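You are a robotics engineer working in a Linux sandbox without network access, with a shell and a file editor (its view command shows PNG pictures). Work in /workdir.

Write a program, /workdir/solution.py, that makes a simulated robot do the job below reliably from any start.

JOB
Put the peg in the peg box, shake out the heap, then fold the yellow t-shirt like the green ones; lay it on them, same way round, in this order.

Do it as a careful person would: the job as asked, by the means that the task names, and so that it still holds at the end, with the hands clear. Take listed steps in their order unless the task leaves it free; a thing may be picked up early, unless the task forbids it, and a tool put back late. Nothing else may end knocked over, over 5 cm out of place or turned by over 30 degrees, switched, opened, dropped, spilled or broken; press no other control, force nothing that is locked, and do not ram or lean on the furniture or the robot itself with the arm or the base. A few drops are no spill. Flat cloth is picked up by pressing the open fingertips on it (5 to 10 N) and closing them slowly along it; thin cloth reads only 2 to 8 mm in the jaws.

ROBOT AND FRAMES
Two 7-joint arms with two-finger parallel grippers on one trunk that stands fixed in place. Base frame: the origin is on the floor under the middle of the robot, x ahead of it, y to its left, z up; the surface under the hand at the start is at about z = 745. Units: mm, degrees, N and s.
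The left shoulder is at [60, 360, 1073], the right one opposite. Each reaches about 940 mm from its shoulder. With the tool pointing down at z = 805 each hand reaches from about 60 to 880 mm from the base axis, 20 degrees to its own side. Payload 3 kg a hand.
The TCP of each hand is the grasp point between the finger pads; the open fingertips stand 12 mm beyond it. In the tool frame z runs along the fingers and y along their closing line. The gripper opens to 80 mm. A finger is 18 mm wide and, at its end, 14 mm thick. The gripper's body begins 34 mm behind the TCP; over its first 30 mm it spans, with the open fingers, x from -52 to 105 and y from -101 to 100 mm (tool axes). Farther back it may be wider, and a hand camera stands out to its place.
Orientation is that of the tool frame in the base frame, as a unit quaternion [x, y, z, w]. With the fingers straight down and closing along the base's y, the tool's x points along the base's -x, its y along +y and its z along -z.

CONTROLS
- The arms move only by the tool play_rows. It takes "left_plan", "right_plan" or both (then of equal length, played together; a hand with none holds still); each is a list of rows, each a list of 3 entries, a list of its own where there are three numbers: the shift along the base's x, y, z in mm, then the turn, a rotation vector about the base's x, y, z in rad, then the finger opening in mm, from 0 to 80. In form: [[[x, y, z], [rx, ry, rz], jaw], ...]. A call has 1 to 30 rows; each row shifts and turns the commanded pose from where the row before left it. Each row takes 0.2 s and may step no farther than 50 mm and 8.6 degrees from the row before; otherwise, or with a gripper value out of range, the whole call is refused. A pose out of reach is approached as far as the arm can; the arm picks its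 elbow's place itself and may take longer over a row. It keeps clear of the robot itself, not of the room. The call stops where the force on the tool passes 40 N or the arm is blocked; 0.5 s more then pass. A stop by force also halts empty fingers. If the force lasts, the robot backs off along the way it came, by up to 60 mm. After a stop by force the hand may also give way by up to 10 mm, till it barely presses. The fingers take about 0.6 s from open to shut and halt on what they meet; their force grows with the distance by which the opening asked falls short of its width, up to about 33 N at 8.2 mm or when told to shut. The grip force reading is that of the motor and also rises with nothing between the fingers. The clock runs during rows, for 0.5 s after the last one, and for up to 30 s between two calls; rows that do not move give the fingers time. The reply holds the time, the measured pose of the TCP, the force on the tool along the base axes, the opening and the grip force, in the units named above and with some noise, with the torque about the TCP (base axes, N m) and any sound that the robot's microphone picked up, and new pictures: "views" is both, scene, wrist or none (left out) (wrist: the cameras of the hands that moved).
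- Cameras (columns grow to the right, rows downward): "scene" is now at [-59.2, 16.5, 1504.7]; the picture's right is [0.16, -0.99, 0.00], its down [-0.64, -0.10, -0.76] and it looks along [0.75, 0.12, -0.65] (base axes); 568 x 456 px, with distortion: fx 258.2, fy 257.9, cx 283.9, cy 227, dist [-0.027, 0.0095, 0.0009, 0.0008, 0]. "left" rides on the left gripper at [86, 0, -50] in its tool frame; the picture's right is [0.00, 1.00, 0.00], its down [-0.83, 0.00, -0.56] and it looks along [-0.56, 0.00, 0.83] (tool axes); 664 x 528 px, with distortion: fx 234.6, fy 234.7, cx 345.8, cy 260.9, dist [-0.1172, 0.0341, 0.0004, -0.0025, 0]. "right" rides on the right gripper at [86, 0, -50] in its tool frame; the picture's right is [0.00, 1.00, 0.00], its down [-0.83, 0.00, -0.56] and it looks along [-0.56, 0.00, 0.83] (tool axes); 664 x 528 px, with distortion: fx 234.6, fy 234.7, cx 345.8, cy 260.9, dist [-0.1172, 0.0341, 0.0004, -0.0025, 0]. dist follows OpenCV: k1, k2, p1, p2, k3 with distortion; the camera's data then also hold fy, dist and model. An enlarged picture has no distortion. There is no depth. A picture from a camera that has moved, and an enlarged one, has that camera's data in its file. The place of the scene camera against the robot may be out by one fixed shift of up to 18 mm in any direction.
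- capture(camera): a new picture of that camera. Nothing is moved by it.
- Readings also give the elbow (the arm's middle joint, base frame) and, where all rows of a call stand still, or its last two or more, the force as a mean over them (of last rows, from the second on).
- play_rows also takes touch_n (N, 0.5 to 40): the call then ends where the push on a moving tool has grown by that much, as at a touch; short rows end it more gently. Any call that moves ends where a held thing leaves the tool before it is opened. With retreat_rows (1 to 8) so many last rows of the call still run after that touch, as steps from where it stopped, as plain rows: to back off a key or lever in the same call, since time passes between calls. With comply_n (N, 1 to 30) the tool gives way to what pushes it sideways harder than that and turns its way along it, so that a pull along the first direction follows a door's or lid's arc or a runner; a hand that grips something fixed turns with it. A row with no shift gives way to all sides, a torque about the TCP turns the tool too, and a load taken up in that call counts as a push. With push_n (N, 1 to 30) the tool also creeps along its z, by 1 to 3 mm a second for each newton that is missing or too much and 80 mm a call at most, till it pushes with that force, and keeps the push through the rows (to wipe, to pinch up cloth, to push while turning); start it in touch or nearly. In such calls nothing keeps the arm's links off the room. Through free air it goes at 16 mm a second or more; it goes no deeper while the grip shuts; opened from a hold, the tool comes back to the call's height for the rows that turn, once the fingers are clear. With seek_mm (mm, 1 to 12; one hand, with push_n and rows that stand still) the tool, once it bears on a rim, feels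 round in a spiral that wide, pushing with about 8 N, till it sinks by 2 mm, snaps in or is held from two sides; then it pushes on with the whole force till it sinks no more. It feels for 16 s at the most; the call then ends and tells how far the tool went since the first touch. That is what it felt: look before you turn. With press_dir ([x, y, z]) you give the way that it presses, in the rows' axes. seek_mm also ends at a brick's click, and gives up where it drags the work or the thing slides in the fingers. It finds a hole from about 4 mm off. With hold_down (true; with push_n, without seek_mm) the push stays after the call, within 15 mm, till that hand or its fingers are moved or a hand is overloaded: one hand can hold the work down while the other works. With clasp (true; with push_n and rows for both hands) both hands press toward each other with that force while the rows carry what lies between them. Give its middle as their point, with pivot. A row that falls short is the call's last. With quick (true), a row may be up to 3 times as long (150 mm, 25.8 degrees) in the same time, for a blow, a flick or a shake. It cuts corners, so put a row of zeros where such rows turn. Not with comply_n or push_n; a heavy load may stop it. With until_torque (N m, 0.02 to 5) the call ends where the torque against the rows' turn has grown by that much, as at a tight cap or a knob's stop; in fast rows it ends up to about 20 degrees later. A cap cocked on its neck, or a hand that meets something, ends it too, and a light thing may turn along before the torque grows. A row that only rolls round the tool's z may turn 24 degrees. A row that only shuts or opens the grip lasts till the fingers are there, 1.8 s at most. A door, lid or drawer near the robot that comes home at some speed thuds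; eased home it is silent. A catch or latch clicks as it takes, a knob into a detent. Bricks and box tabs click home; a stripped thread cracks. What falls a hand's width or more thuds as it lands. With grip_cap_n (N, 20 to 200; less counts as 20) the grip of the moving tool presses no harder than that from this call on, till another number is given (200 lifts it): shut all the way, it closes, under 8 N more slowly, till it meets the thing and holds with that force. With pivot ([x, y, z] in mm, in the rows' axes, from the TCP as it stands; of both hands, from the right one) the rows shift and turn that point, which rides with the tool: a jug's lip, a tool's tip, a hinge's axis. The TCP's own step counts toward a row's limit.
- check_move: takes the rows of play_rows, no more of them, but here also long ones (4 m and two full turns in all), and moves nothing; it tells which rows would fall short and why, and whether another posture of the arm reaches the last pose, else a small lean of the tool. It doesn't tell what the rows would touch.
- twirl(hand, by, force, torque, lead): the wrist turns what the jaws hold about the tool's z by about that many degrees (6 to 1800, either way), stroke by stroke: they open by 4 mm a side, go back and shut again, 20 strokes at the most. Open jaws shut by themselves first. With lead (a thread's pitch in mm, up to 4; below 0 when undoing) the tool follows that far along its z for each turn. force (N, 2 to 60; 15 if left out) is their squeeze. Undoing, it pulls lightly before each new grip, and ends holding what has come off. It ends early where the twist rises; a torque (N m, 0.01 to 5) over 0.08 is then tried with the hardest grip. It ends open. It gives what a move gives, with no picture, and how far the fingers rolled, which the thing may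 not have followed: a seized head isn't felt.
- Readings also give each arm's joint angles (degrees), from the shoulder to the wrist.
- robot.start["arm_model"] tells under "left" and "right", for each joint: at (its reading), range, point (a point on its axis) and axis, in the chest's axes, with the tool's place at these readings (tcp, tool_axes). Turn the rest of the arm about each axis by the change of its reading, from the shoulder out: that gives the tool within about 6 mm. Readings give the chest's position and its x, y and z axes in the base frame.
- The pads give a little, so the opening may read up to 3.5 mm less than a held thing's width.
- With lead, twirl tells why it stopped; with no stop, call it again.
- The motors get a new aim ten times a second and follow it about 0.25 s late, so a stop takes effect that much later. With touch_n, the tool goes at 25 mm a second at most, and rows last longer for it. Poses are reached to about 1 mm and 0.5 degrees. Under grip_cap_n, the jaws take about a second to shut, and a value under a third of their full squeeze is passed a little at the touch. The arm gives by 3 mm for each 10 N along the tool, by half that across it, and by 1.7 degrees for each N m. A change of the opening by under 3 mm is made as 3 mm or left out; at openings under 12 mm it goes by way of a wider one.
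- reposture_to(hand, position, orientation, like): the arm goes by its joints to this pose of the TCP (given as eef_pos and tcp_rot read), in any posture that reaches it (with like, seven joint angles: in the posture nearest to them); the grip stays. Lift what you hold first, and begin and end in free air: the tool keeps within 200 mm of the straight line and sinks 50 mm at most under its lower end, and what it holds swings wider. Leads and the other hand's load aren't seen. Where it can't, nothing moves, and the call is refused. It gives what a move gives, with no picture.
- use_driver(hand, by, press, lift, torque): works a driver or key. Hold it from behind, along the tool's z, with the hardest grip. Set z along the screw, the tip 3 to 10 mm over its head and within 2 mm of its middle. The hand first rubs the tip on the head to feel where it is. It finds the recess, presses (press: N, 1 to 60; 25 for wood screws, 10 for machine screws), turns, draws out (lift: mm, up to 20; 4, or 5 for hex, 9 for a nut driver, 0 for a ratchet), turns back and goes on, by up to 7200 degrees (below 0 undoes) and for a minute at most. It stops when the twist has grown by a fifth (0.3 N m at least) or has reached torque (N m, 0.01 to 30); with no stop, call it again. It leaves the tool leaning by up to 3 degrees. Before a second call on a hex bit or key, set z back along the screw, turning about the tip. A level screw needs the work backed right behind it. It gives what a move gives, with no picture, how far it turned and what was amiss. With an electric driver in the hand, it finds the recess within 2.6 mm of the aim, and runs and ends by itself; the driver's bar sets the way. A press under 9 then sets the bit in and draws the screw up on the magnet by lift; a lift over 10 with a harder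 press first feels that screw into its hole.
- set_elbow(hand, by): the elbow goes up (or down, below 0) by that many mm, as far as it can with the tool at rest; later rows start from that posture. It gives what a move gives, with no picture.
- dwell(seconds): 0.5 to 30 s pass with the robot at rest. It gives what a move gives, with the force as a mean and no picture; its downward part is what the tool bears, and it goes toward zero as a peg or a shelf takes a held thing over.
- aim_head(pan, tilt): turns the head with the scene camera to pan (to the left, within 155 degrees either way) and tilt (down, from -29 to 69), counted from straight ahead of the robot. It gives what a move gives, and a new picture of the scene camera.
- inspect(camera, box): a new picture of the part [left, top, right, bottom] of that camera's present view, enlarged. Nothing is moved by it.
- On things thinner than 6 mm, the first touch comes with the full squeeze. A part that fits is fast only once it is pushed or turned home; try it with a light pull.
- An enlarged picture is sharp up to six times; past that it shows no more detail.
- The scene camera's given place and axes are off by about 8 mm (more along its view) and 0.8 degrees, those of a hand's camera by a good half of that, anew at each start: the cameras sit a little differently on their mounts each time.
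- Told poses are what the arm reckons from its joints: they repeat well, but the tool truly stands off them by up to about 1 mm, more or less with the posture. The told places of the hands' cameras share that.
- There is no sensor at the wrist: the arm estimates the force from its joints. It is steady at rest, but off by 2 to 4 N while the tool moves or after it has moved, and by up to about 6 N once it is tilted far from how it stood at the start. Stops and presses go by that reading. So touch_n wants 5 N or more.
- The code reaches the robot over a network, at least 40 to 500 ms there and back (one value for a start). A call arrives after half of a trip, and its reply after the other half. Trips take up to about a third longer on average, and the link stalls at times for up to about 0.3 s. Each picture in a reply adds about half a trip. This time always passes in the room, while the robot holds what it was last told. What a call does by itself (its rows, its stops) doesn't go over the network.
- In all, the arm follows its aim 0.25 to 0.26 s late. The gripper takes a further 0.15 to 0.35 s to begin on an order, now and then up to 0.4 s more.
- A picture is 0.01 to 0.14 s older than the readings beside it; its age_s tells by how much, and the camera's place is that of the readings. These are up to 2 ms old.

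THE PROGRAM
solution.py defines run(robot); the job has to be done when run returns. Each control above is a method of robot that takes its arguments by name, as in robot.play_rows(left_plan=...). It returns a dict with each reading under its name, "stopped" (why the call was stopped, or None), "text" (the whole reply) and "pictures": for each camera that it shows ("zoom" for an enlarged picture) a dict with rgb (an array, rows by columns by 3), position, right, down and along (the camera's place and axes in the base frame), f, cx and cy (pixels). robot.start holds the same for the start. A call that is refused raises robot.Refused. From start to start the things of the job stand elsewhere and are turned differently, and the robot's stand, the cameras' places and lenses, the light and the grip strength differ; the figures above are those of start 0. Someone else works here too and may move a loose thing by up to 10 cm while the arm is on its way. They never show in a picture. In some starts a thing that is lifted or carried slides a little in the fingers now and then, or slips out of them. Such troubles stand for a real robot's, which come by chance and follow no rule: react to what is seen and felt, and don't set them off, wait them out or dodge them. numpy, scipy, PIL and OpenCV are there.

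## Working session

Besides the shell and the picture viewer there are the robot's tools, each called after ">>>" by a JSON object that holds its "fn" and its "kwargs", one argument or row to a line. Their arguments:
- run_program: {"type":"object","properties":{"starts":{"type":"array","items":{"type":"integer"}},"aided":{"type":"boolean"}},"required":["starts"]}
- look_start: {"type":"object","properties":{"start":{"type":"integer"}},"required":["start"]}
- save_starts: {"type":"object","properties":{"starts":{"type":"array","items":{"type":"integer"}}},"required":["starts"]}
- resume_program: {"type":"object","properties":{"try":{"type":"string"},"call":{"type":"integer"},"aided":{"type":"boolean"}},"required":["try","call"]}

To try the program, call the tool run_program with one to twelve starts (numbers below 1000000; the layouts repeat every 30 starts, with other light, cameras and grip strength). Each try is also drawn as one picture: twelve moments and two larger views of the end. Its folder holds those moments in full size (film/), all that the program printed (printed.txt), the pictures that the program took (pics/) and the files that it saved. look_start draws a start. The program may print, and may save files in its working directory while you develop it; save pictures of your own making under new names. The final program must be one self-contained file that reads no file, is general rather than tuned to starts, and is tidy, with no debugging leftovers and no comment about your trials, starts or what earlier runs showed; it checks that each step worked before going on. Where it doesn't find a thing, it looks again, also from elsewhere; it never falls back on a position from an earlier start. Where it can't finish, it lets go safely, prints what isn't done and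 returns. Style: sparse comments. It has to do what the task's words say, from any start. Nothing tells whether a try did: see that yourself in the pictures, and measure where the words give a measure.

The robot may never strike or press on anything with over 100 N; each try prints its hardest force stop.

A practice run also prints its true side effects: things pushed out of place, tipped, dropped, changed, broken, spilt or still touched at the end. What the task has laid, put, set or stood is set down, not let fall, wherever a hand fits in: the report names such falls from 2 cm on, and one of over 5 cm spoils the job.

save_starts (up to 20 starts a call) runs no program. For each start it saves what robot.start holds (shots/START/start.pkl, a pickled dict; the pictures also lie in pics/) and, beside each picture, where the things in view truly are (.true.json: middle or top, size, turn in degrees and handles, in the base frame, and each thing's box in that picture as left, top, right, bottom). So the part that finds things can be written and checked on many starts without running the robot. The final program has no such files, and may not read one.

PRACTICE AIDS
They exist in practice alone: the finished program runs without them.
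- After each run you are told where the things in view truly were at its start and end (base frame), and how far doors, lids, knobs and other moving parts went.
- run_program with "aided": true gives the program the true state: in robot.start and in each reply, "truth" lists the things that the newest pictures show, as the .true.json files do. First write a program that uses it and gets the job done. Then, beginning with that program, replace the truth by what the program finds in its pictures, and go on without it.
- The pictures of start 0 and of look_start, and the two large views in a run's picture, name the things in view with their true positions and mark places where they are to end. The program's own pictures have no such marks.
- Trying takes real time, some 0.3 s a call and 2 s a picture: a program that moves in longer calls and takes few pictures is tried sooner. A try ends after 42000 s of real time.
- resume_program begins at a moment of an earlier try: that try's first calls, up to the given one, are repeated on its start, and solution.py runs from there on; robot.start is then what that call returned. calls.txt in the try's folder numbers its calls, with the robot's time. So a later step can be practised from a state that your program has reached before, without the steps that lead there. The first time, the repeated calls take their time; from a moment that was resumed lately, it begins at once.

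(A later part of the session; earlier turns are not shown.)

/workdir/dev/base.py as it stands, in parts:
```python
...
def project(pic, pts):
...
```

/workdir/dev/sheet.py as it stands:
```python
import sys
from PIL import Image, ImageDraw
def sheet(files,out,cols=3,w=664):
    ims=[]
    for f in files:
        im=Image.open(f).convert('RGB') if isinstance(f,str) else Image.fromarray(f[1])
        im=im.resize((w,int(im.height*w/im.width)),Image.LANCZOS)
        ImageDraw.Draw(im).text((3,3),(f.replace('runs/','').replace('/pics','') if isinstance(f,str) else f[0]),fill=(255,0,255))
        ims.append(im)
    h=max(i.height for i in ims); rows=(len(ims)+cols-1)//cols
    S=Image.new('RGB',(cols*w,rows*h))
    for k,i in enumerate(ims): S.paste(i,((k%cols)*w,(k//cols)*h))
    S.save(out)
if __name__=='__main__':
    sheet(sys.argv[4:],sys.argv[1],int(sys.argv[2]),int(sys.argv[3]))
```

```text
truly, at the start (base frame, mm): peg middle [615.0, 491.0, 763.0], turned -174.0 degrees; peg pot top [684.0, 405.0, 759.0], turned -18.0 degrees; yellow t-shirt middle [798.0, -275.0, 777.0], its own corners (two of the hem, then the upper outer ends) [[719.0, -278.0, 746.0], [792.0, -272.0, 746.0], [845.0, -376.0, 746.0], [746.0, -197.0, 746.0]], the middle of its top edge [882.0, -301.0, 750.0], 20% lying open; folded green t-shirt middle [389.0, 461.0, 776.0], turned -88.0 degrees; folded green t-shirt middle [399.0, 466.0, 755.0], turned -91.0 degrees; small board middle [635.0, 415.0, 750.0], turned -90.0 degrees; peg box middle [684.0, 405.0, 777.0], turned -18.0 degrees
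truly, at the end (base frame, mm): peg middle [615.0, 491.0, 763.0], turned -174.0 degrees; peg pot top [684.0, 405.0, 759.0], turned -18.0 degrees; yellow t-shirt middle [693.0, 22.0, 1081.0], its own corners (two of the hem, then the upper outer ends) [[688.0, 143.0, 852.0], [674.0, -147.0, 881.0], [706.0, -212.0, 1180.0], [717.0, 177.0, 1135.0]], the middle of its top edge [730.0, 68.0, 1155.0], 15% lying open
 {'top_z': 778.0, 'lies_open': 0.48}
#19 +3211 t=62.7 play_rows quick=True views=wrist rows=7 | r [471.7, -4.5, 1071.8] o=80.2 F=[0.5, 0.1, 0.2] q=[-66, -22, 103, 108, 7, 77, -56]
      T [[503, -53, 747], [294, -208, 747], [542, -35, 750], [355, 194, 746], [436, 203, 747]] {'top_z': 778.0, 'lies_open': 0.5}
tip right [529.2 -39.6] [-0.85455569  0.51935977]
#20 +3295 t=66.0 play_rows quick=True rows=8 | r [517.8, -32.7, 767.7] o=39.9 F=[-0.7, 0.3, 0.5] q=[-107, -40, 145, 119, 43, 32, -142]
      T [[503, -53, 746], [294, -208, 747], [543, -35, 748], [355, 194, 746], [436, 203, 747]] {'top_z': 778.0, 'lies_open': 0.5}
#21 +3508 t=72.6 play_rows views=wrist push_n=7 rows=4 | r [518.1, -32.4, 761.5] o=3.8 F=[-0.6, -1.4, 7.2] q=[-108, -41, 146, 119, 44, 31, -142]
      T [[513, -38, 745], [310, -211, 747], [541, -40, 747], [355, 194, 746], [437, 201, 747]] {'top_z': 778.0, 'lies_open': 0.49}
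#22 +3672 t=76.8 play_rows quick=True rows=10 | l [699.7, 189.7, 1199.9] o=4.2 F=[0.2, -4.3, -1.2] q=[48, 26, -46, 71, 18, 89, -85] | r [698.4, -203.4, 1198.4] o=3.4 F=[0.2, 5.6, 0.3] q=[-120, -32, 113, 73, 30, 91, -92]
      T [[692, 130, 856], [668, -146, 887], [705, -218, 1180], [714, 176, 1137], [726, 66, 1155]] {'top_z': 1204.0, 'lies_open': 0.14}
#23 +3714 t=78.7 play_rows touch_n=6 rows=8 | l [699.2, 193.7, 1199.9] o=4.2 F=[1.1, -6.1, -0.5] q=[47, 25, -45, 71, 18, 89, -85] | r [698.5, -209.1, 1199.0] o=3.4 F=[1.1, 7.2, 0.5] q=[-120, -32, 113, 74, 30, 91, -93] STOPPED stopped in row 3 (left hand): the force on the tool changed by as much as was asked; the commanded pose now lies on the row's line, as far along as the tool got TEXT ["stopped in row 3 (left hand): the force on the tool changed by as much as was asked; the commanded pose now lies on the row's line, as far along as the tool got"]
      T [[684, 122, 860], [661, -144, 892], [704, -221, 1180], [711, 180, 1136], [723, 67, 1156]] {'top_z': 1205.0, 'lies_open': 0.15}
#24 +3751 t=80.7 play_rows quick=True rows=5 | l [701.2, 188.7, 1198.1] o=4.2 F=[0.8, -2.1, -1.5] q=[48, 25, -45, 72, 17, 89, -84] | r [701.5, -198.9, 1198.1] o=3.4 F=[0.0, 4.2, -0.3] q=[-121, -34, 112, 70, 31, 93, -91]
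      T [[685, 144, 851], [674, -149, 880], [707, -212, 1179], [721, 178, 1135], [731, 68, 1154]] {'top_z': 1203.0, 'lies_open': 0.15}
#25 +3758 t=None inspect camera=scene box=[150, 60, 510, 400]
      T [[687, 142, 853], [675, -147, 881], [706, -212, 1180], [716, 178, 1134], [730, 68, 1155]] {'top_z': 1204.0, 'lies_open': 0.15}

start 6: the program ran to its end; ended at 63 s after 25 calls; force stops 0; side effects: tee is still touched; picture: runs/006_start6/film.png
truly, at the start (base frame, mm): peg middle [653.0, 376.0, 763.0], turned -104.0 degrees; peg pot top [708.0, 239.0, 759.0], turned -14.0 degrees; yellow t-shirt middle [781.0, -380.0, 777.0], its own corners (two of the hem, then the upper outer ends) [[704.0, -359.0, 746.0], [776.0, -374.0, 746.0], [797.0, -489.0, 746.0], [753.0, -289.0, 746.0]], the middle of its top edge [853.0, -428.0, 750.0], 20% lying open; peg box middle [708.0, 239.0, 777.0], turned -14.0 degrees; small board middle [689.0, 263.0, 750.0], turned -89.0 degrees; folded green t-shirt middle [447.0, 336.0, 776.0], turned -84.0 degrees; folded green t-shirt middle [459.0, 345.0, 755.0], turned -86.0 degrees
truly, at the end (base frame, mm): peg middle [653.0, 376.0, 763.0], turned -104.0 degrees; peg pot top [708.0, 239.0, 759.0], turned -14.0 degrees; yellow t-shirt middle [693.0, -378.0, 1035.0], its own corners (two of the hem, then the upper outer ends) [[681.0, -378.0, 793.0], [760.0, -395.0, 888.0], [702.0, -427.0, 1190.0], [727.0, -379.0, 978.0]], the middle of its top edge [707.0, -419.0, 1174.0], 9% lying open
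mera=scene box=[150, 60, 510, 400]
      T [[488, -439, 763], [442, -381, 762], [597, -426, 746], [541, -427, 746], [602, -415, 754]] {'top_z': 799.0, 'lies_open': 0.27}
#18 +2278 t=None inspect camera=scene box=[150, 160, 510, 400]
      T [[487, -439, 763], [442, -381, 762], [597, -426, 746], [541, -427, 746], [602, -415, 754]] {'top_z': 799.0, 'lies_open': 0.27}
#19 +2497 t=45.7 play_rows quick=True views=wrist rows=7 | r [517.1, -283.2, 1071.6] o=79.6 F=[1.3, 1.0, 1.3] q=[110, 53, -108, 130, 34, 73, -108]
      T [[504, -436, 762], [457, -379, 765], [600, -428, 746], [541, -427, 746], [610, -413, 747]] {'top_z': 802.0, 'lies_open': 0.27}
tip right [ 593.2 -434.4] [-0.55236214  0.83360426]
#20 +2532 t=48.3 play_rows quick=True rows=7 | r [586.0, -423.1, 769.1] o=39.4 F=[-0.2, 0.1, 1.3] q=[44, 45, -47, 124, 59, 37, -169]
      T [[504, -436, 762], [457, -379, 765], [600, -429, 746], [541, -427, 746], [611, -414, 747]] {'top_z': 801.0, 'lies_open': 0.27}
#21 +2872 t=54.5 play_rows views=wrist push_n=7 rows=4 | r [586.3, -422.8, 761.3] o=6.5 F=[1.6, -0.5, 7.6] q=[43, 46, -46, 124, 60, 36, -170]
      T [[509, -435, 755], [459, -379, 763], [596, -434, 751], [548, -423, 746], [600, -423, 748]] {'top_z': 799.0, 'lies_open': 0.25}
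#22 +3016 t=57.4 play_rows quick=True rows=10 | l [700.3, 42.7, 1199.4] o=0.0 F=[-0.4, 1.5, 0.7] q=[23, 30, 5, 56, -3, 88, -62] | r [699.5, -356.9, 1198.9] o=6.0 F=[-0.9, -0.4, 1.6] q=[53, 35, -76, 77, 33, 93, -109]
      T [[689, -336, 796], [741, -341, 885], [701, -372, 1188], [729, -329, 980], [706, -363, 1172]] {'top_z': 1200.0, 'lies_open': 0.1}
#23 +3089 t=60.6 play_rows touch_n=6 rows=7 | l [700.1, 107.5, 1200.8] o=0.0 F=[0.4, 0.9, 1.0] q=[18, 26, 4, 62, -1, 90, -67] | r [699.7, -421.5, 1199.8] o=6.0 F=[0.5, 0.4, 0.4] q=[46, 35, -76, 77, 34, 92, -114]
      T [[684, -392, 797], [752, -412, 889], [701, -437, 1189], [731, -392, 980], [707, -428, 1173]] {'top_z': 1201.0, 'lies_open': 0.1}
#24 +3135 t=62.7 play_rows quick=True rows=5 | l [699.6, 97.6, 1200.0] o=0.0 F=[0.6, 1.3, 1.9] q=[19, 28, 5, 59, -2, 92, -66] | r [700.3, -412.0, 1200.5] o=5.4 F=[0.2, -0.6, 1.3] q=[47, 34, -75, 77, 33, 92, -113]
      T [[682, -377, 793], [759, -397, 888], [702, -427, 1190], [728, -378, 978], [707, -419, 1174]] {'top_z': 1202.0, 'lies_open': 0.09}
#25 +3138 t=None inspect camera=scene box=[150, 60, 510, 400]
      T [[682, -377, 793], [760, -397, 888], [702, -427, 1190], [727, -379, 977], [707, -419, 1174]] {'top_z': 1202.0, 'lies_open': 0.09}

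start 7: the program ran to its end; ended at 84 s after 26 calls; force stops 0; side effects: tee is still touched; picture: runs/006_start7/film.png
truly, at the start (base frame, mm): peg middle [600.0, 425.0, 763.0], turned 110.0 degrees; peg pot top [680.0, 298.0, 759.0], turned 171.0 degrees; yellow t-shirt middle [771.0, -351.0, 777.0], its own corners (two of the hem, then the upper outer ends) [[693.0, -365.0, 746.0], [764.0, -349.0, 746.0], [831.0, -444.0, 746.0], [708.0, -281.0, 746.0]], the middle of its top edge [857.0, -364.0, 750.0], 21% lying open; peg box middle [680.0, 298.0, 777.0], turned 171.0 degrees; small board middle [635.0, 315.0, 750.0], turned -90.0 degrees; folded green t-shirt middle [370.0, 338.0, 776.0], turned -90.0 degrees
truly, at the end (base frame, mm): peg middle [600.0, 425.0, 763.0], turned 110.0 degrees; peg pot top [680.0, 298.0, 759.0], turned 171.0 degrees; yellow t-shirt middle [695.0, -103.0, 1083.0], its own corners (two of the hem, then the upper outer ends) [[693.0, -268.0, 886.0], [706.0, 40.0, 865.0], [701.0, 154.0, 1192.0], [700.0, -346.0, 1200.0]], the middle of its top edge [707.0, -100.0, 1107.0], 13% lying open
n': 0.63}
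#18 +2763 t=None inspect camera=scene box=[150, 60, 510, 400]
      T [[528, -63, 757], [337, 161, 747], [613, 21, 756], [328, -347, 764], [524, -224, 747]] {'top_z': 779.0, 'lies_open': 0.63}
#19 +2774 t=None inspect camera=scene box=[150, 160, 510, 400]
      T [[528, -63, 757], [337, 161, 747], [613, 21, 756], [328, -347, 764], [524, -224, 747]] {'top_z': 779.0, 'lies_open': 0.63}
#20 +2871 t=63.7 play_rows quick=True views=wrist rows=7 | l [523.6, -16.8, 1071.9] o=79.9 F=[0.6, 0.0, 0.8] q=[27, 16, 17, 96, -16, 80, -40]
      T [[528, -64, 757], [344, 157, 749], [613, 21, 756], [329, -346, 765], [524, -224, 747]] {'top_z': 776.0, 'lies_open': 0.63}
tip left [614.4  34.4] [-0.78624916 -0.61790959]
#21 +2974 t=66.9 play_rows quick=True rows=8 | l [603.5, 25.4, 769.2] o=39.9 F=[0.4, 1.0, 0.0] q=[16, 43, 16, 104, -19, 35, -97]
      T [[528, -64, 757], [344, 157, 749], [614, 21, 755], [329, -346, 765], [524, -224, 747]] {'top_z': 776.0, 'lies_open': 0.63}
#22 +3086 t=73.3 play_rows views=wrist push_n=7 rows=4 | l [604.8, 24.7, 759.5] o=4.3 F=[1.0, 0.5, 6.2] q=[16, 44, 15, 103, -20, 34, -97]
      T [[528, -64, 760], [344, 156, 748], [607, 26, 754], [329, -346, 765], [524, -220, 748]] {'top_z': 776.0, 'lies_open': 0.61}
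#23 +3157 t=77.2 play_rows quick=True rows=10 | l [698.6, 95.9, 1197.3] o=4.3 F=[1.1, -0.4, 0.3] q=[13, 28, 13, 60, -6, 91, -64] | r [700.1, -305.6, 1200.3] o=2.3 F=[-0.2, -0.1, 1.0] q=[57, 37, -79, 76, 36, 94, -105]
      T [[649, -268, 855], [720, 31, 844], [699, 99, 1192], [700, -293, 1200], [694, -112, 1048]] {'top_z': 1207.0, 'lies_open': 0.2}
#24 +3221 t=80.6 play_rows touch_n=6 rows=7 | l [700.1, 159.1, 1200.3] o=4.3 F=[0.2, -2.1, 0.0] q=[8, 22, 12, 68, -4, 88, -69] | r [699.9, -369.6, 1200.0] o=2.3 F=[0.0, 1.8, -1.6] q=[52, 36, -79, 77, 36, 93, -110]
      T [[688, -266, 899], [705, 39, 878], [701, 162, 1194], [700, -357, 1200], [701, -100, 1124]] {'top_z': 1207.0, 'lies_open': 0.13}
#25 +3269 t=83.3 play_rows quick=True rows=5 | l [700.0, 150.6, 1197.4] o=4.3 F=[-1.0, -0.8, -0.6] q=[8, 23, 13, 68, -5, 88, -69] | r [699.8, -359.0, 1199.7] o=2.3 F=[-0.8, 0.6, 0.3] q=[54, 36, -79, 77, 36, 93, -110]
      T [[694, -268, 885], [707, 40, 864], [701, 153, 1192], [700, -346, 1200], [713, -101, 1108]] {'top_z': 1206.0, 'lies_open': 0.13}
#26 +3275 t=None inspect camera=scene box=[150, 60, 510, 400]
      T [[693, -268, 886], [708, 40, 865], [701, 154, 1192], [700, -346, 1200], [709, -100, 1108]] {'top_z': 1206.0, 'lies_open': 0.13}
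```

```bash
cd /workdir; for s in 2 14 8 12 7; do ls runs/006_start$s/pics | grep png | tr '\n' ' '; echo; done; grep -h "^W " runs/006_*/printed.txt; python3 - <<'E'
import sys,glob; sys.path.insert(0,'dev')
from sheet import sheet
f=[]
for s in (2,7,4): f+=sorted(glob.glob(f'runs/006_start{s}/pics/*zoom.png'))
f=[x for i,x in enumerate(f) if i%6!=3]
sheet(f,'out/a.png',5,400)
E
```

```text
000_left.png 000_right.png 000_scene.png 001_right.png 004_zoom.png 005_left.png 005_right.png 005_scene.png 007_left.png 010_zoom.png 012_left.png 012_right.png 012_scene.png 014_right.png 020_zoom.png 023_zoom.png 024_zoom.png 025_right.png 028_right.png 034_zoom.png 
000_left.png 000_right.png 000_scene.png 002_right.png 005_zoom.png 006_left.png 006_right.png 006_scene.png 008_left.png 014_zoom.png 017_zoom.png 018_left.png 018_right.png 018_scene.png 022_left.png 022_right.png 024_left.png 024_right.png 024_scene.png 026_zoom.png 030_left.png 030_right.png 032_left.png 032_right.png 032_scene.png 034_zoom.png 035_left.png 035_right.png 035_scene.png 
000_left.png 000_right.png 000_scene.png 002_right.png 005_zoom.png 006_left.png 006_right.png 006_scene.png 008_left.png 014_zoom.png 017_zoom.png 018_left.png 018_right.png 018_scene.png 022_left.png 022_right.png 023_left.png 023_right.png 023_scene.png 025_zoom.png 029_left.png 029_right.png 030_left.png 030_right.png 030_scene.png 032_zoom.png 033_left.png 033_right.png 033_scene.png 
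000_left.png 000_right.png 000_scene.png 002_right.png 005_zoom.png 006_left.png 006_right.png 006_scene.png 008_left.png 014_zoom.png 017_zoom.png 018_left.png 018_right.png 018_scene.png 020_left.png 020_right.png 024_zoom.png 027_zoom.png 028_left.png 028_right.png 028_scene.png 
000_left.png 000_right.png 000_scene.png 002_right.png 005_zoom.png 007_left.png 007_right.png 007_scene.png 009_left.png 013_zoom.png 014_left.png 014_right.png 014_scene.png 016_right.png 022_zoom.png 025_zoom.png 026_zoom.png 027_left.png 030_left.png 036_zoom.png 
W 317.05046916855366 span 472.0519039258289 neck 269.98540713243034
W 319.64042297556796 span 466.12981024603005 neck 261.0808708834012
W 315.767319398319 span 483.125242561388 neck 218.04029666904955
W 278.0017985553331 span 488.0040983434463 neck 108.27268081148381
W 316.45694809878955 span 475.02631506054485 neck 217.26178051409636
```

View /workdir/out/a.png

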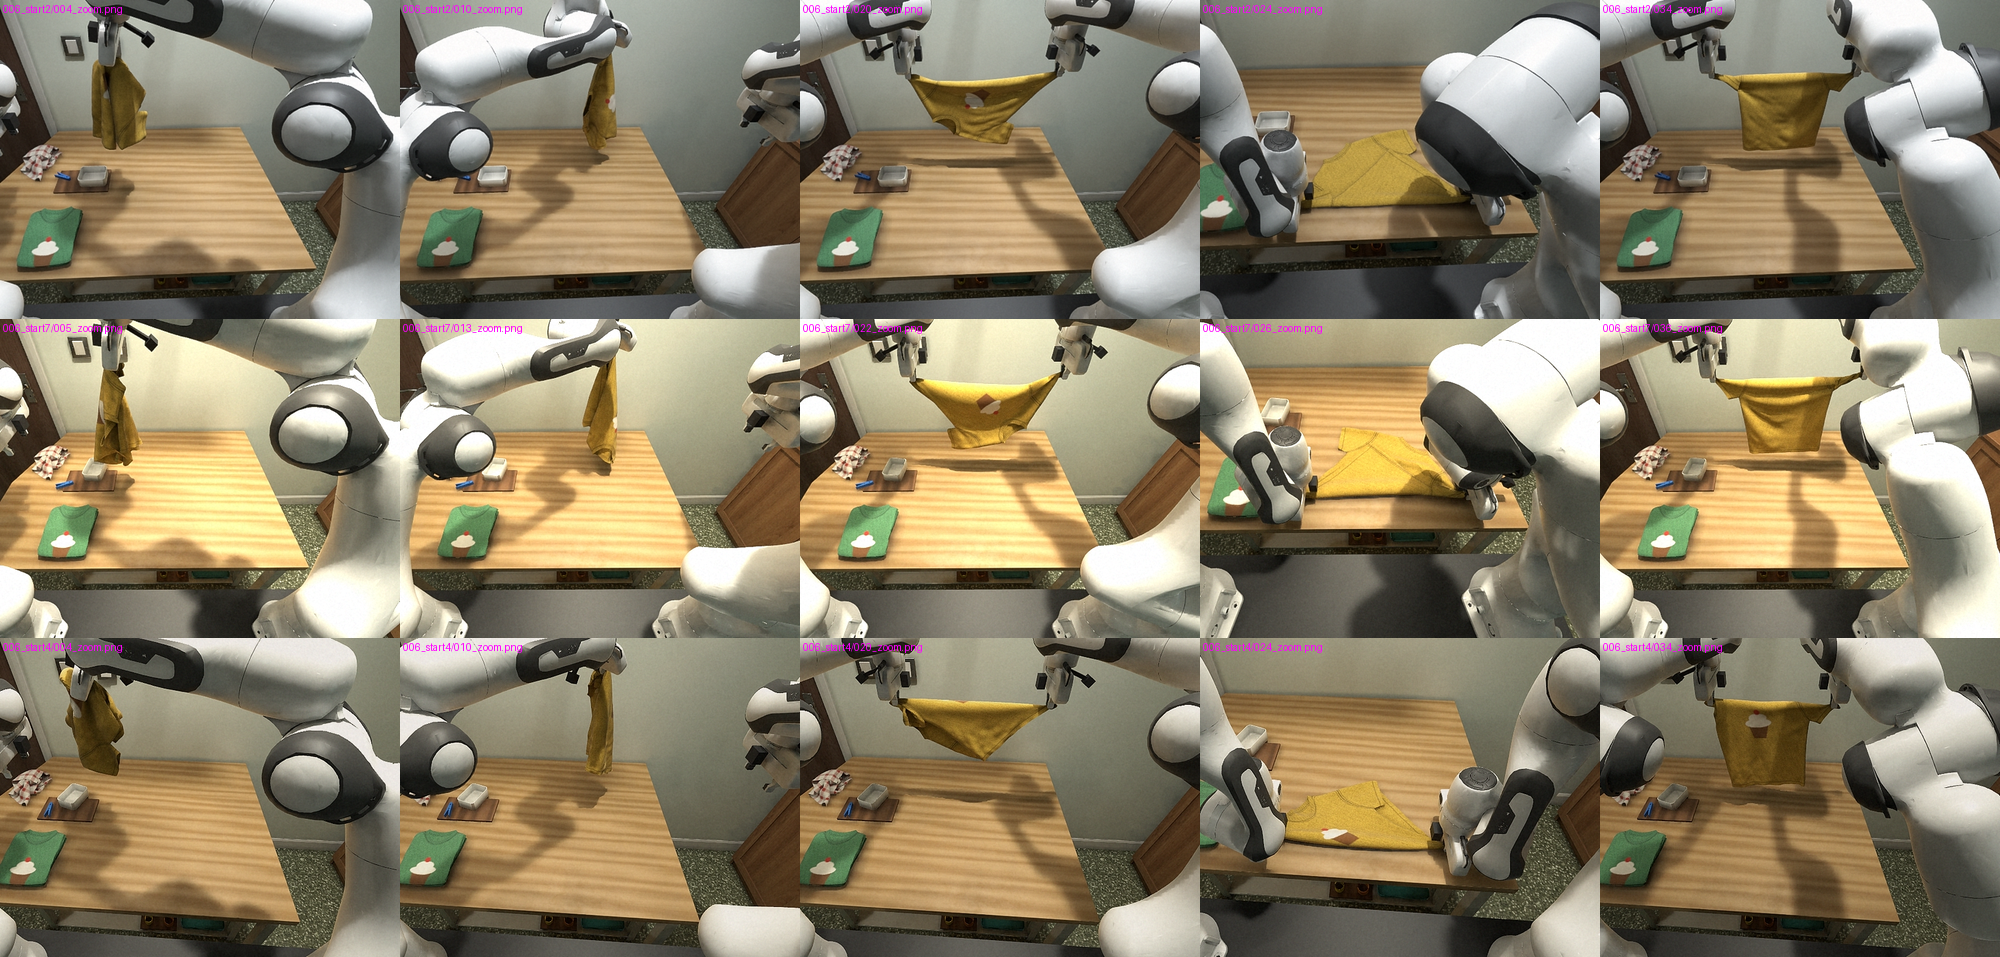

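```bash
cd /workdir; cat > dev/pv.py <<'E'
import sys,json,glob; sys.path.insert(0,'/workdir/dev')
import numpy as np, cv2
from PIL import Image
from sheet import sheet
from base import project
def load(f):
    p=json.load(open(f.replace('.png','.json'))); p={k:(np.array(v,float) if isinstance(v,list) else v) for k,v in p.items()}
    p['rgb']=np.array(Image.open(f).convert('RGB')); return p
def top(f,xs=(220,880),ys=(-420,300),z=749,cell=1.0,grid=100):
    p=load(f) if isinstance(f,str) else f
    x,y=np.meshgrid(np.arange(xs[1],xs[0],-cell),np.arange(ys[1],ys[0],-cell),indexing='ij')
    uv=project(p,np.stack([x,y,x*0+z],-1)).astype(np.float32)
    im=cv2.remap(p['rgb'],uv[...,0],uv[...,1],cv2.INTER_CUBIC)
    for gx in range(0,1200,grid):
        for gy in range(-900,900,grid):
            cv2.drawMarker(im,(int((ys[1]-gy)/cell),int((xs[1]-gx)/cell)),(0,0,255),cv2.MARKER_CROSS,5)
        cv2.putText(im,str(gx),(0,int((xs[1]-gx)/cell)),0,.4,(0,0,255))
    for gy in range(-900,900,grid): cv2.putText(im,str(gy),(int((ys[1]-gy)/cell)-10,im.shape[0]-3),0,.4,(0,0,255))
    return (f.replace('runs/','').replace('/pics','') if isinstance(f,str) else '',im)
E
python3 - <<'E'
import sys; sys.path.insert(0,'dev')
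from pv import *
R='runs/006_start%d/pics/%s.png'
sheet([top(R%(12,'018_right')),top(R%(14,'018_right')),top(R%(8,'018_right')),R%(14,'024_scene'),R%(14,'026_zoom'),top(R%(14,'035_right')),sorted(glob.glob(R%(1,'*zoom')))[-2],R%(8,'025_zoom'),R%(8,'022_right')],'out/a.png',3,620)
E
grep -A1 -E "^#(9|10|11|12|13|14|15|16|17|18|19|20) " runs/006_start8/printed.txt | cut -c1-330
```

```text
#9 +1584 t=30.9 play_rows touch_n=6 rows=6 | l [599.4, 189.7, 1199.6] o=3.2 F=[1.2, -3.1, 1.6] q=[2, 0, 15, 98, 0, 80, -72] | r [600.1, -300.0, 1199.5] o=3.2 F=[-1.1, 3.3, -1.1] q=[0, -3, 6, 103, 0, 79, -84] STOPPED stopped in row 5 (left hand): the force on the tool changed by as much as was asked; the commanded pose now lies o
      T [[596, 71, 884], [611, -226, 902], [600, -310, 1192], [599, 202, 1193], [559, -56, 1146]] {'top_z': 1208.0, 'lies_open': 0.17}
#10 +1646 t=32.5 play_rows quick=True rows=5 | l [601.8, 180.9, 1199.1] o=3.2 F=[3.0, -0.5, -1.2] q=[2, 1, 15, 98, 0, 80, -71] | r [601.6, -290.8, 1199.7] o=3.2 F=[-0.1, 2.6, -1.7] q=[0, -3, 6, 103, 0, 80, -83]
      T [[591, 70, 873], [617, -231, 893], [601, -301, 1192], [601, 193, 1192], [560, -55, 1128]] {'top_z': 1205.0, 'lies_open': 0.17}
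#11 +1653 t=None inspect camera=scene box=[150, 60, 510, 400]
      T [[601, 71, 876], [613, -231, 896], [600, -301, 1194], [600, 193, 1195], [589, -54, 1124]] {'top_z': 1208.0, 'lies_open': 0.13}
#12 +1861 t=36.3 play_rows quick=True rows=14 | l [698.5, 179.6, 764.4] o=3.2 F=[0.7, 0.2, -1.2] q=[5, 46, 11, 98, -14, 36, -65] | r [698.0, -289.8, 764.9] o=3.2 F=[-0.6, 3.1, 4.7] q=[1, 42, 5, 104, -6, 33, -79]
      T [[396, 72, 752], [422, -240, 752], [698, -300, 757], [698, 192, 758], [627, -56, 751]] {'top_z': 774.0, 'lies_open': 0.72}
#13 +1871 t=None inspect camera=scene box=[150, 60, 510, 400]
      T [[396, 73, 752], [422, -240, 752], [698, -300, 758], [698, 192, 758], [627, -56, 751]] {'top_z': 774.0, 'lies_open': 0.72}
#14 +1953 t=39.6 play_rows quick=True views=both rows=10 | l [519.1, 380.1, 1048.9] o=40.2 F=[0.5, 0.5, -0.2] q=[-8, -13, 5, 137, 2, 56, -49] | r [620.8, -69.0, 1151.4] o=79.9 F=[-0.1, 1.3, -3.7] q=[23, 25, 2, 68, 6, 100, 26]
      T [[402, 74, 752], [419, -242, 750], [699, -303, 761], [704, 172, 758], [627, -64, 751]] {'top_z': 772.0, 'lies_open': 0.75}
--
#15 +1963 t=42.3 play_rows quick=True rows=5 | l [670.6, 147.7, 900.4] o=40.2 F=[-1.3, 1.7, 0.6] q=[7, 29, 12, 104, -8, 47, 27] | r [427.6, -178.9, 900.1] o=79.9 F=[0.7, 0.9, -0.1] q=[23, -5, 3, 154, 1, 30, 21]
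      T [[402, 74, 752], [419, -242, 750], [699, -303, 761], [704, 172, 758], [627, -64, 751]] {'top_z': 772.0, 'lies_open': 0.75}
#16 +1975 t=44.8 play_rows quick=True rows=7 | l [671.2, 147.8, 769.2] o=40.2 F=[1.0, -0.9, 0.8] q=[10, 43, 9, 102, -11, 34, 29] | r [427.5, 70.6, 769.2] o=40.0 F=[-1.1, 1.0, 0.4] q=[42, 33, 6, 121, -8, 25, 52]
      T [[402, 74, 752], [419, -242, 750], [699, -303, 761], [704, 172, 758], [627, -64, 751]] {'top_z': 772.0, 'lies_open': 0.75}
#17 +2036 t=47.0 play_rows views=wrist push_n=7 rows=4 | l [671.3, 147.9, 759.4] o=1.9 F=[-3.3, -0.5, 6.3] q=[10, 44, 9, 102, -11, 33, 29] | r [428.8, 69.7, 759.8] o=3.0 F=[-0.3, -1.6, 6.9] q=[42, 35, 5, 121, -8, 23, 52]
      T [[405, 70, 750], [416, -226, 751], [696, -287, 759], [690, 176, 761], [627, -49, 751]] {'top_z': 772.0, 'lies_open': 0.72}
#18 +2145 t=51.3 play_rows views=both rows=12 | l [683.8, -101.9, 766.3] o=1.9 F=[1.4, 0.1, 1.5] q=[22, 70, 25, 55, -28, 59, 50] | r [433.3, -52.6, 766.2] o=3.0 F=[1.8, 0.2, 0.9] q=[33, 26, 4, 138, -8, 16, 42]
      T [[410, -52, 757], [416, -226, 751], [697, -287, 759], [695, -88, 771], [625, -53, 751]] {'top_z': 798.0, 'lies_open': 0.52}
#19 +2207 t=54.2 play_rows quick=True rows=7 | l [683.5, 147.4, 935.7] o=39.7 F=[0.7, -0.1, -0.8] q=[-8, 31, 31, 100, -19, 53, 34] | r [433.3, -302.2, 936.4] o=40.0 F=[-0.4, 2.1, 1.2] q=[13, -16, -5, 158, -2, 37, 7]
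      T [[414, -70, 762], [416, -226, 751], [697, -287, 759], [691, -85, 775], [625, -52, 751]] {'top_z': 799.0, 'lies_open': 0.53}
#20 +2213 t=None inspect camera=scene box=[150, 60, 510, 400]
      T [[414, -70, 762], [416, -226, 751], [697, -287, 759], [691, -85, 775], [625, -52, 751]] {'top_z': 799.0, 'lies_open': 0.53}
```

View /workdir/out/a.png

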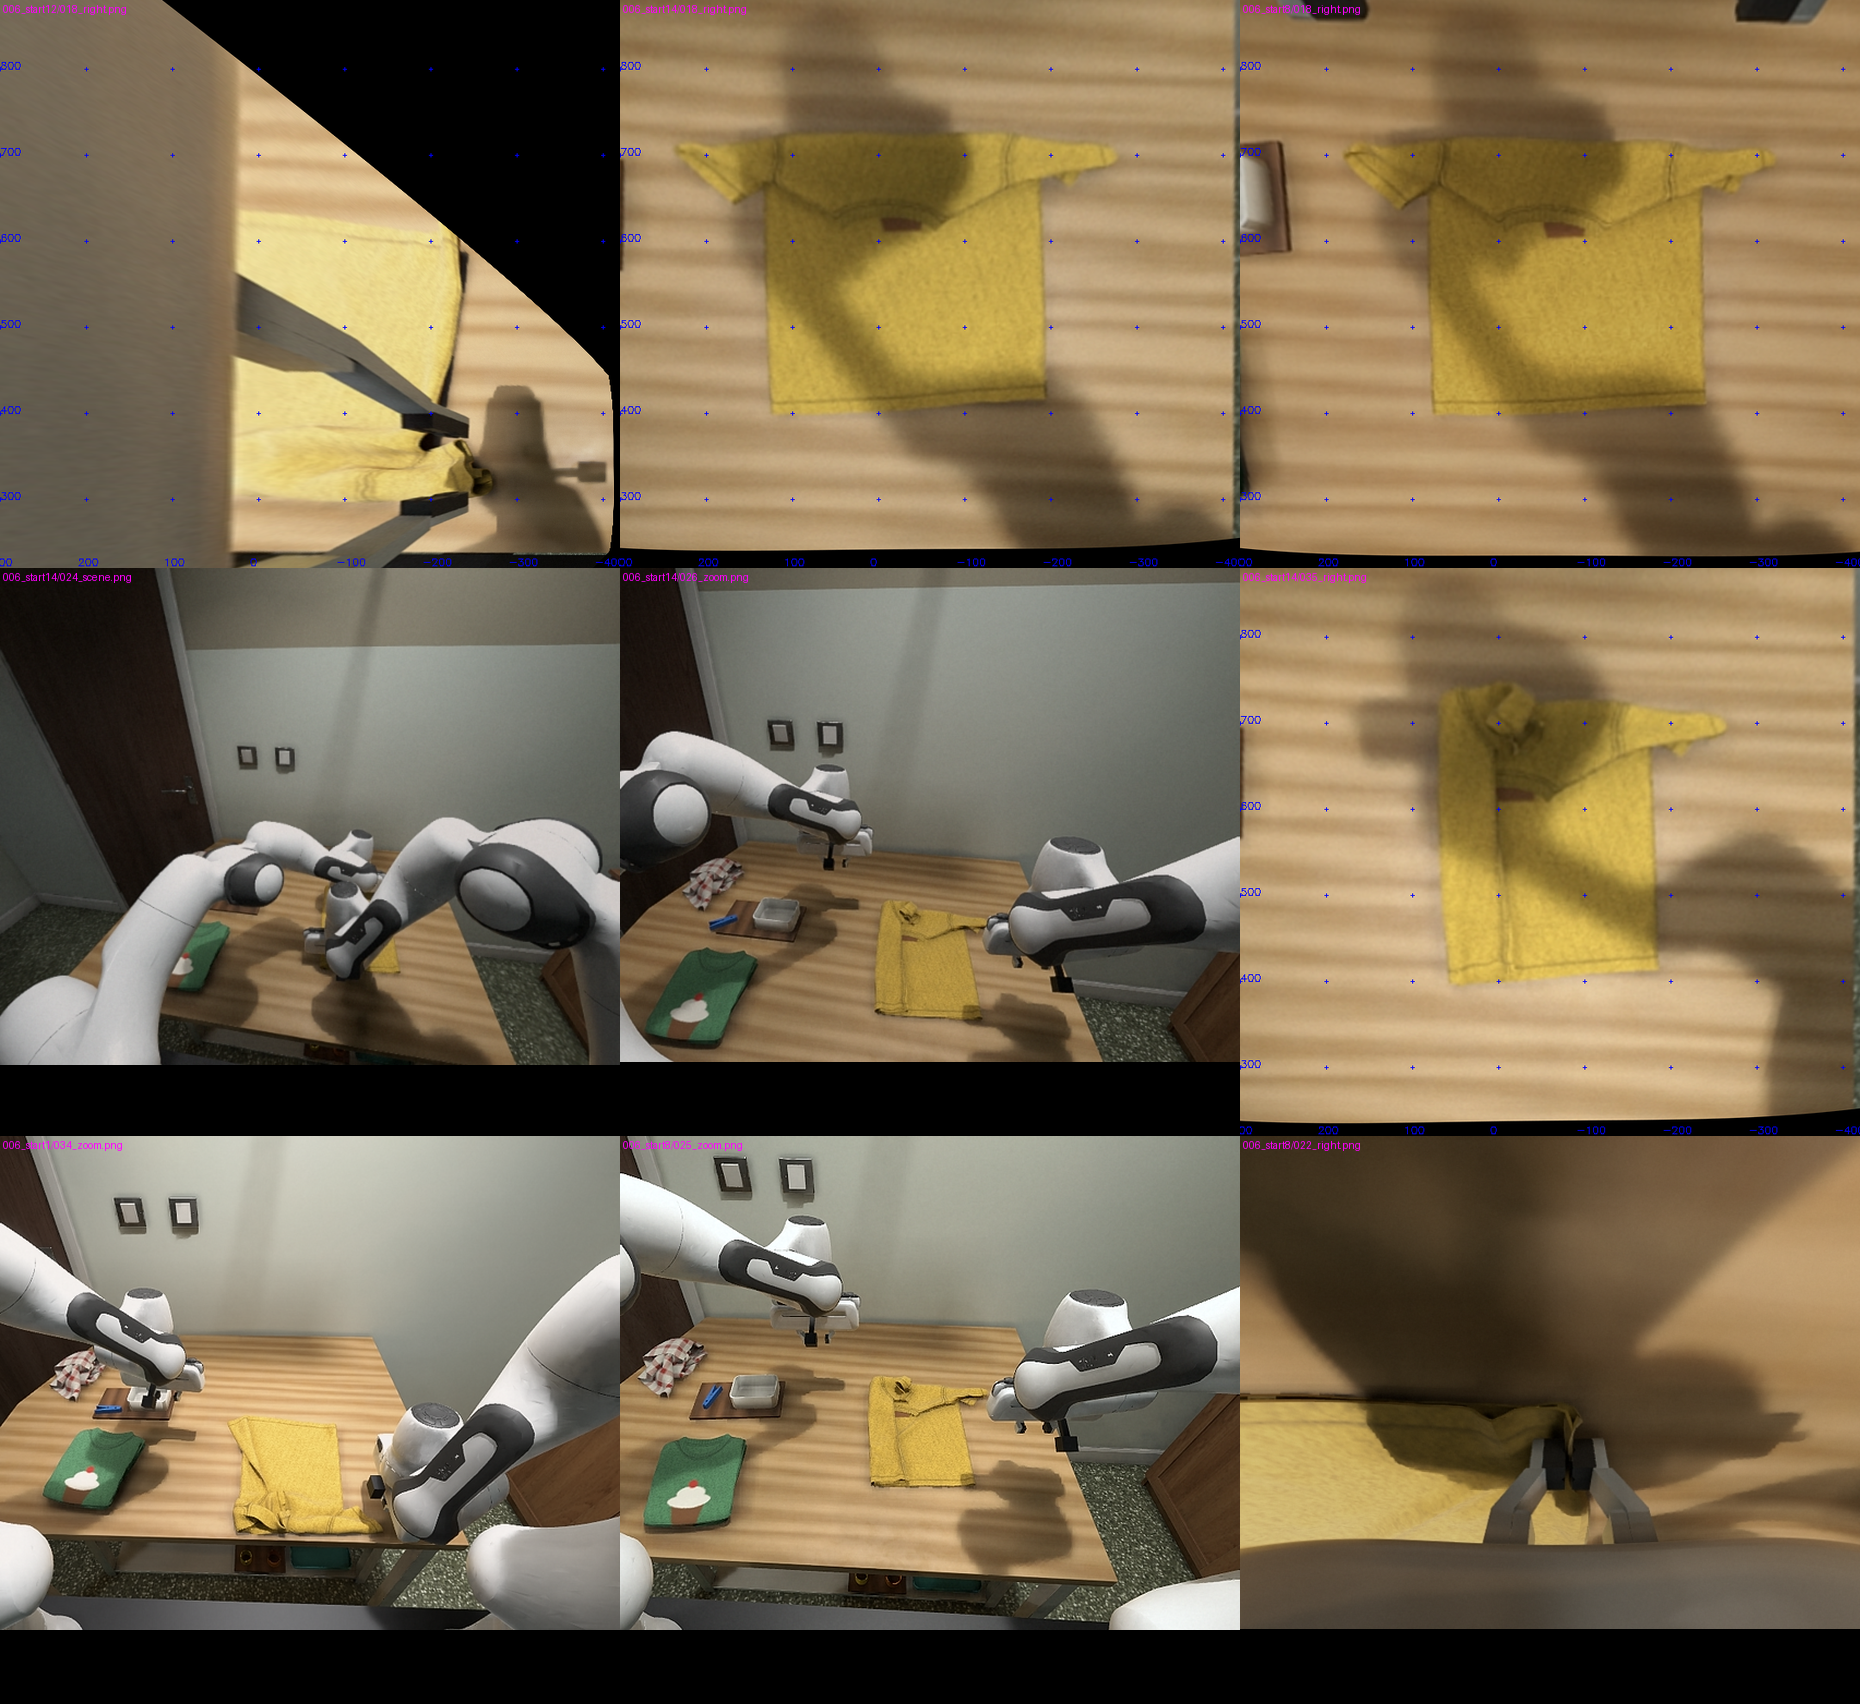

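```bash
cd /workdir; python3 - <<'E'
import sys; sys.path.insert(0,'dev')
from pv import *
ims=[]
for s in (2,3,9,7,4,0):
    z=sorted(glob.glob(f'runs/006_start{s}/pics/*.png'))
    k=[i for i,f in enumerate(z) if 'zoom' in f][4]
    ims.append(top(z[k+1],xs=(230,730),ys=(-560,320)))
for s in (2,3,9,7,4,6):
    z=sorted(glob.glob(f'runs/006_start{s}/pics/*scene.png'))
    ims.append(top(z[1].replace('scene','left'),xs=(300,800),ys=(-600,280)))
for s in (2,3,9):
    z=sorted(glob.glob(f'runs/006_start{s}/pics/*scene.png'))
    ims.append(top(z[2].replace('scene','right'),xs=(300,800),ys=(-600,280)))
sheet(ims,'out/a.png',3,600)
E
grep -E "^#" runs/006_start3/printed.txt | cut -c1-60 | head -20;  grep -A1 -E "^#[4-9] " runs/006_start6/printed.txt | cut -c1-250
```

```text
#1 +145 t=4.9 play_rows quick=True views=wrist rows=9 | r [8
#2 +330 t=8.7 play_rows quick=True rows=14 | l [480.4, 430.3
#3 +343 t=None inspect camera=scene box=[150, 60, 510, 400]
#4 +715 t=14.6 play_rows quick=True views=both rows=19 | l [
#5 +963 t=17.8 play_rows quick=True rows=7 | l [507.5, -146.
#6 +1135 t=20.0 play_rows views=wrist push_n=7 rows=4 | l [5
#7 +1435 t=25.3 play_rows quick=True rows=14 | l [740.2, -16
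#8 +1445 t=None inspect camera=scene box=[150, 60, 510, 400]
#9 +1635 t=30.9 play_rows quick=True views=both rows=18 | l 
#10 +1791 t=34.3 play_rows quick=True rows=8 | r [693.2, -23
#11 +1907 t=36.2 play_rows views=wrist push_n=7 rows=4 | r [
#12 +2086 t=40.1 play_rows quick=True rows=10 | l [700.5, 46
#13 +2167 t=43.5 play_rows touch_n=6 rows=7 | l [699.9, 110.
#14 +2208 t=45.2 play_rows quick=True rows=5 | l [700.9, 100
#15 +2213 t=None inspect camera=scene box=[150, 60, 510, 400
#16 +2474 t=51.4 play_rows quick=True rows=12 | l [328.5, 10
#17 +2499 t=None inspect camera=scene box=[150, 60, 510, 400
#18 +2532 t=None inspect camera=scene box=[150, 160, 510, 40
#19 +2702 t=55.7 play_rows quick=True views=wrist rows=7 | r
#20 +2770 t=58.5 play_rows quick=True rows=7 | r [601.2, -28
#4 +950 t=12.3 play_rows quick=True views=both rows=19 | l [549.6, -88.8, 1072.4] o=80.1 F=[-0.8, 3.0, 1.7] q=[35, 30, 14, 74, -17, 89, -38] | r [479.7, -416.5, 799.6] o=8.8 F=[0.7, -0.1, 1.2] q=[-5, 14, -2, 150, 2, 14, -100]
      T [[457, -369, 747], [477, -413, 753], [545, -355, 746], [455, -317, 746], [503, -307, 747]] {'top_z': 831.0, 'lies_open': 0.2}
--
#5 +1172 t=14.8 play_rows quick=True rows=7 | l [472.9, -245.7, 839.2] o=40.0 F=[-0.1, 1.8, 1.8] q=[45, 50, 13, 78, -14, 54, -17] TEXT ['left hand out of reach, approached as far as the arm can: row 5 (row 5: the arm would meet the other arm; short b
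      T [[457, -369, 747], [477, -413, 753], [545, -355, 746], [455, -317, 746], [503, -307, 747]] {'top_z': 831.0, 'lies_open': 0.2}
#6 +1345 t=16.8 play_rows views=wrist push_n=7 rows=4 | l [473.3, -245.3, 828.9] o=0.0 F=[0.1, 2.2, 2.0] q=[45, 51, 13, 78, -14, 53, -17]
      T [[457, -369, 747], [477, -413, 753], [545, -355, 746], [455, -317, 746], [503, -307, 747]] {'top_z': 831.0, 'lies_open': 0.2}
#7 +1426 t=17.9 play_rows quick=True rows=14 | l [473.6, -245.5, 871.2] o=0.0 F=[-0.3, 1.3, 1.5] q=[45, 47, 14, 78, -13, 56, -18] | r [480.1, -416.9, 799.3] o=8.8 F=[1.0, -0.1, 0.8] q=[-5, 14, -2, 150, 2, 14, -100] TEXT ['left hand out of reach, appr
      T [[457, -369, 747], [477, -414, 753], [545, -355, 746], [455, -317, 746], [503, -307, 747]] {'top_z': 831.0, 'lies_open': 0.2}
#8 +1436 t=None inspect camera=scene box=[150, 60, 510, 400]
      T [[457, -369, 747], [477, -414, 753], [545, -355, 746], [455, -317, 746], [503, -307, 747]] {'top_z': 831.0, 'lies_open': 0.2}
#9 +1594 t=21.8 play_rows quick=True views=both rows=12 | l [319.7, 23.6, 879.9] o=0.0 F=[-0.7, 1.3, 1.1] q=[38, 0, 14, 151, 0, 27, 8] | r [614.8, -106.1, 1071.4] o=80.1 F=[-0.1, -1.8, 2.0] q=[23, 15, 6, 96, -16, 77, -54]
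      T [[457, -369, 748], [477, -413, 757], [545, -353, 746], [455, -317, 746], [502, -303, 747]] {'top_z': 833.0, 'lies_open': 0.21}
```

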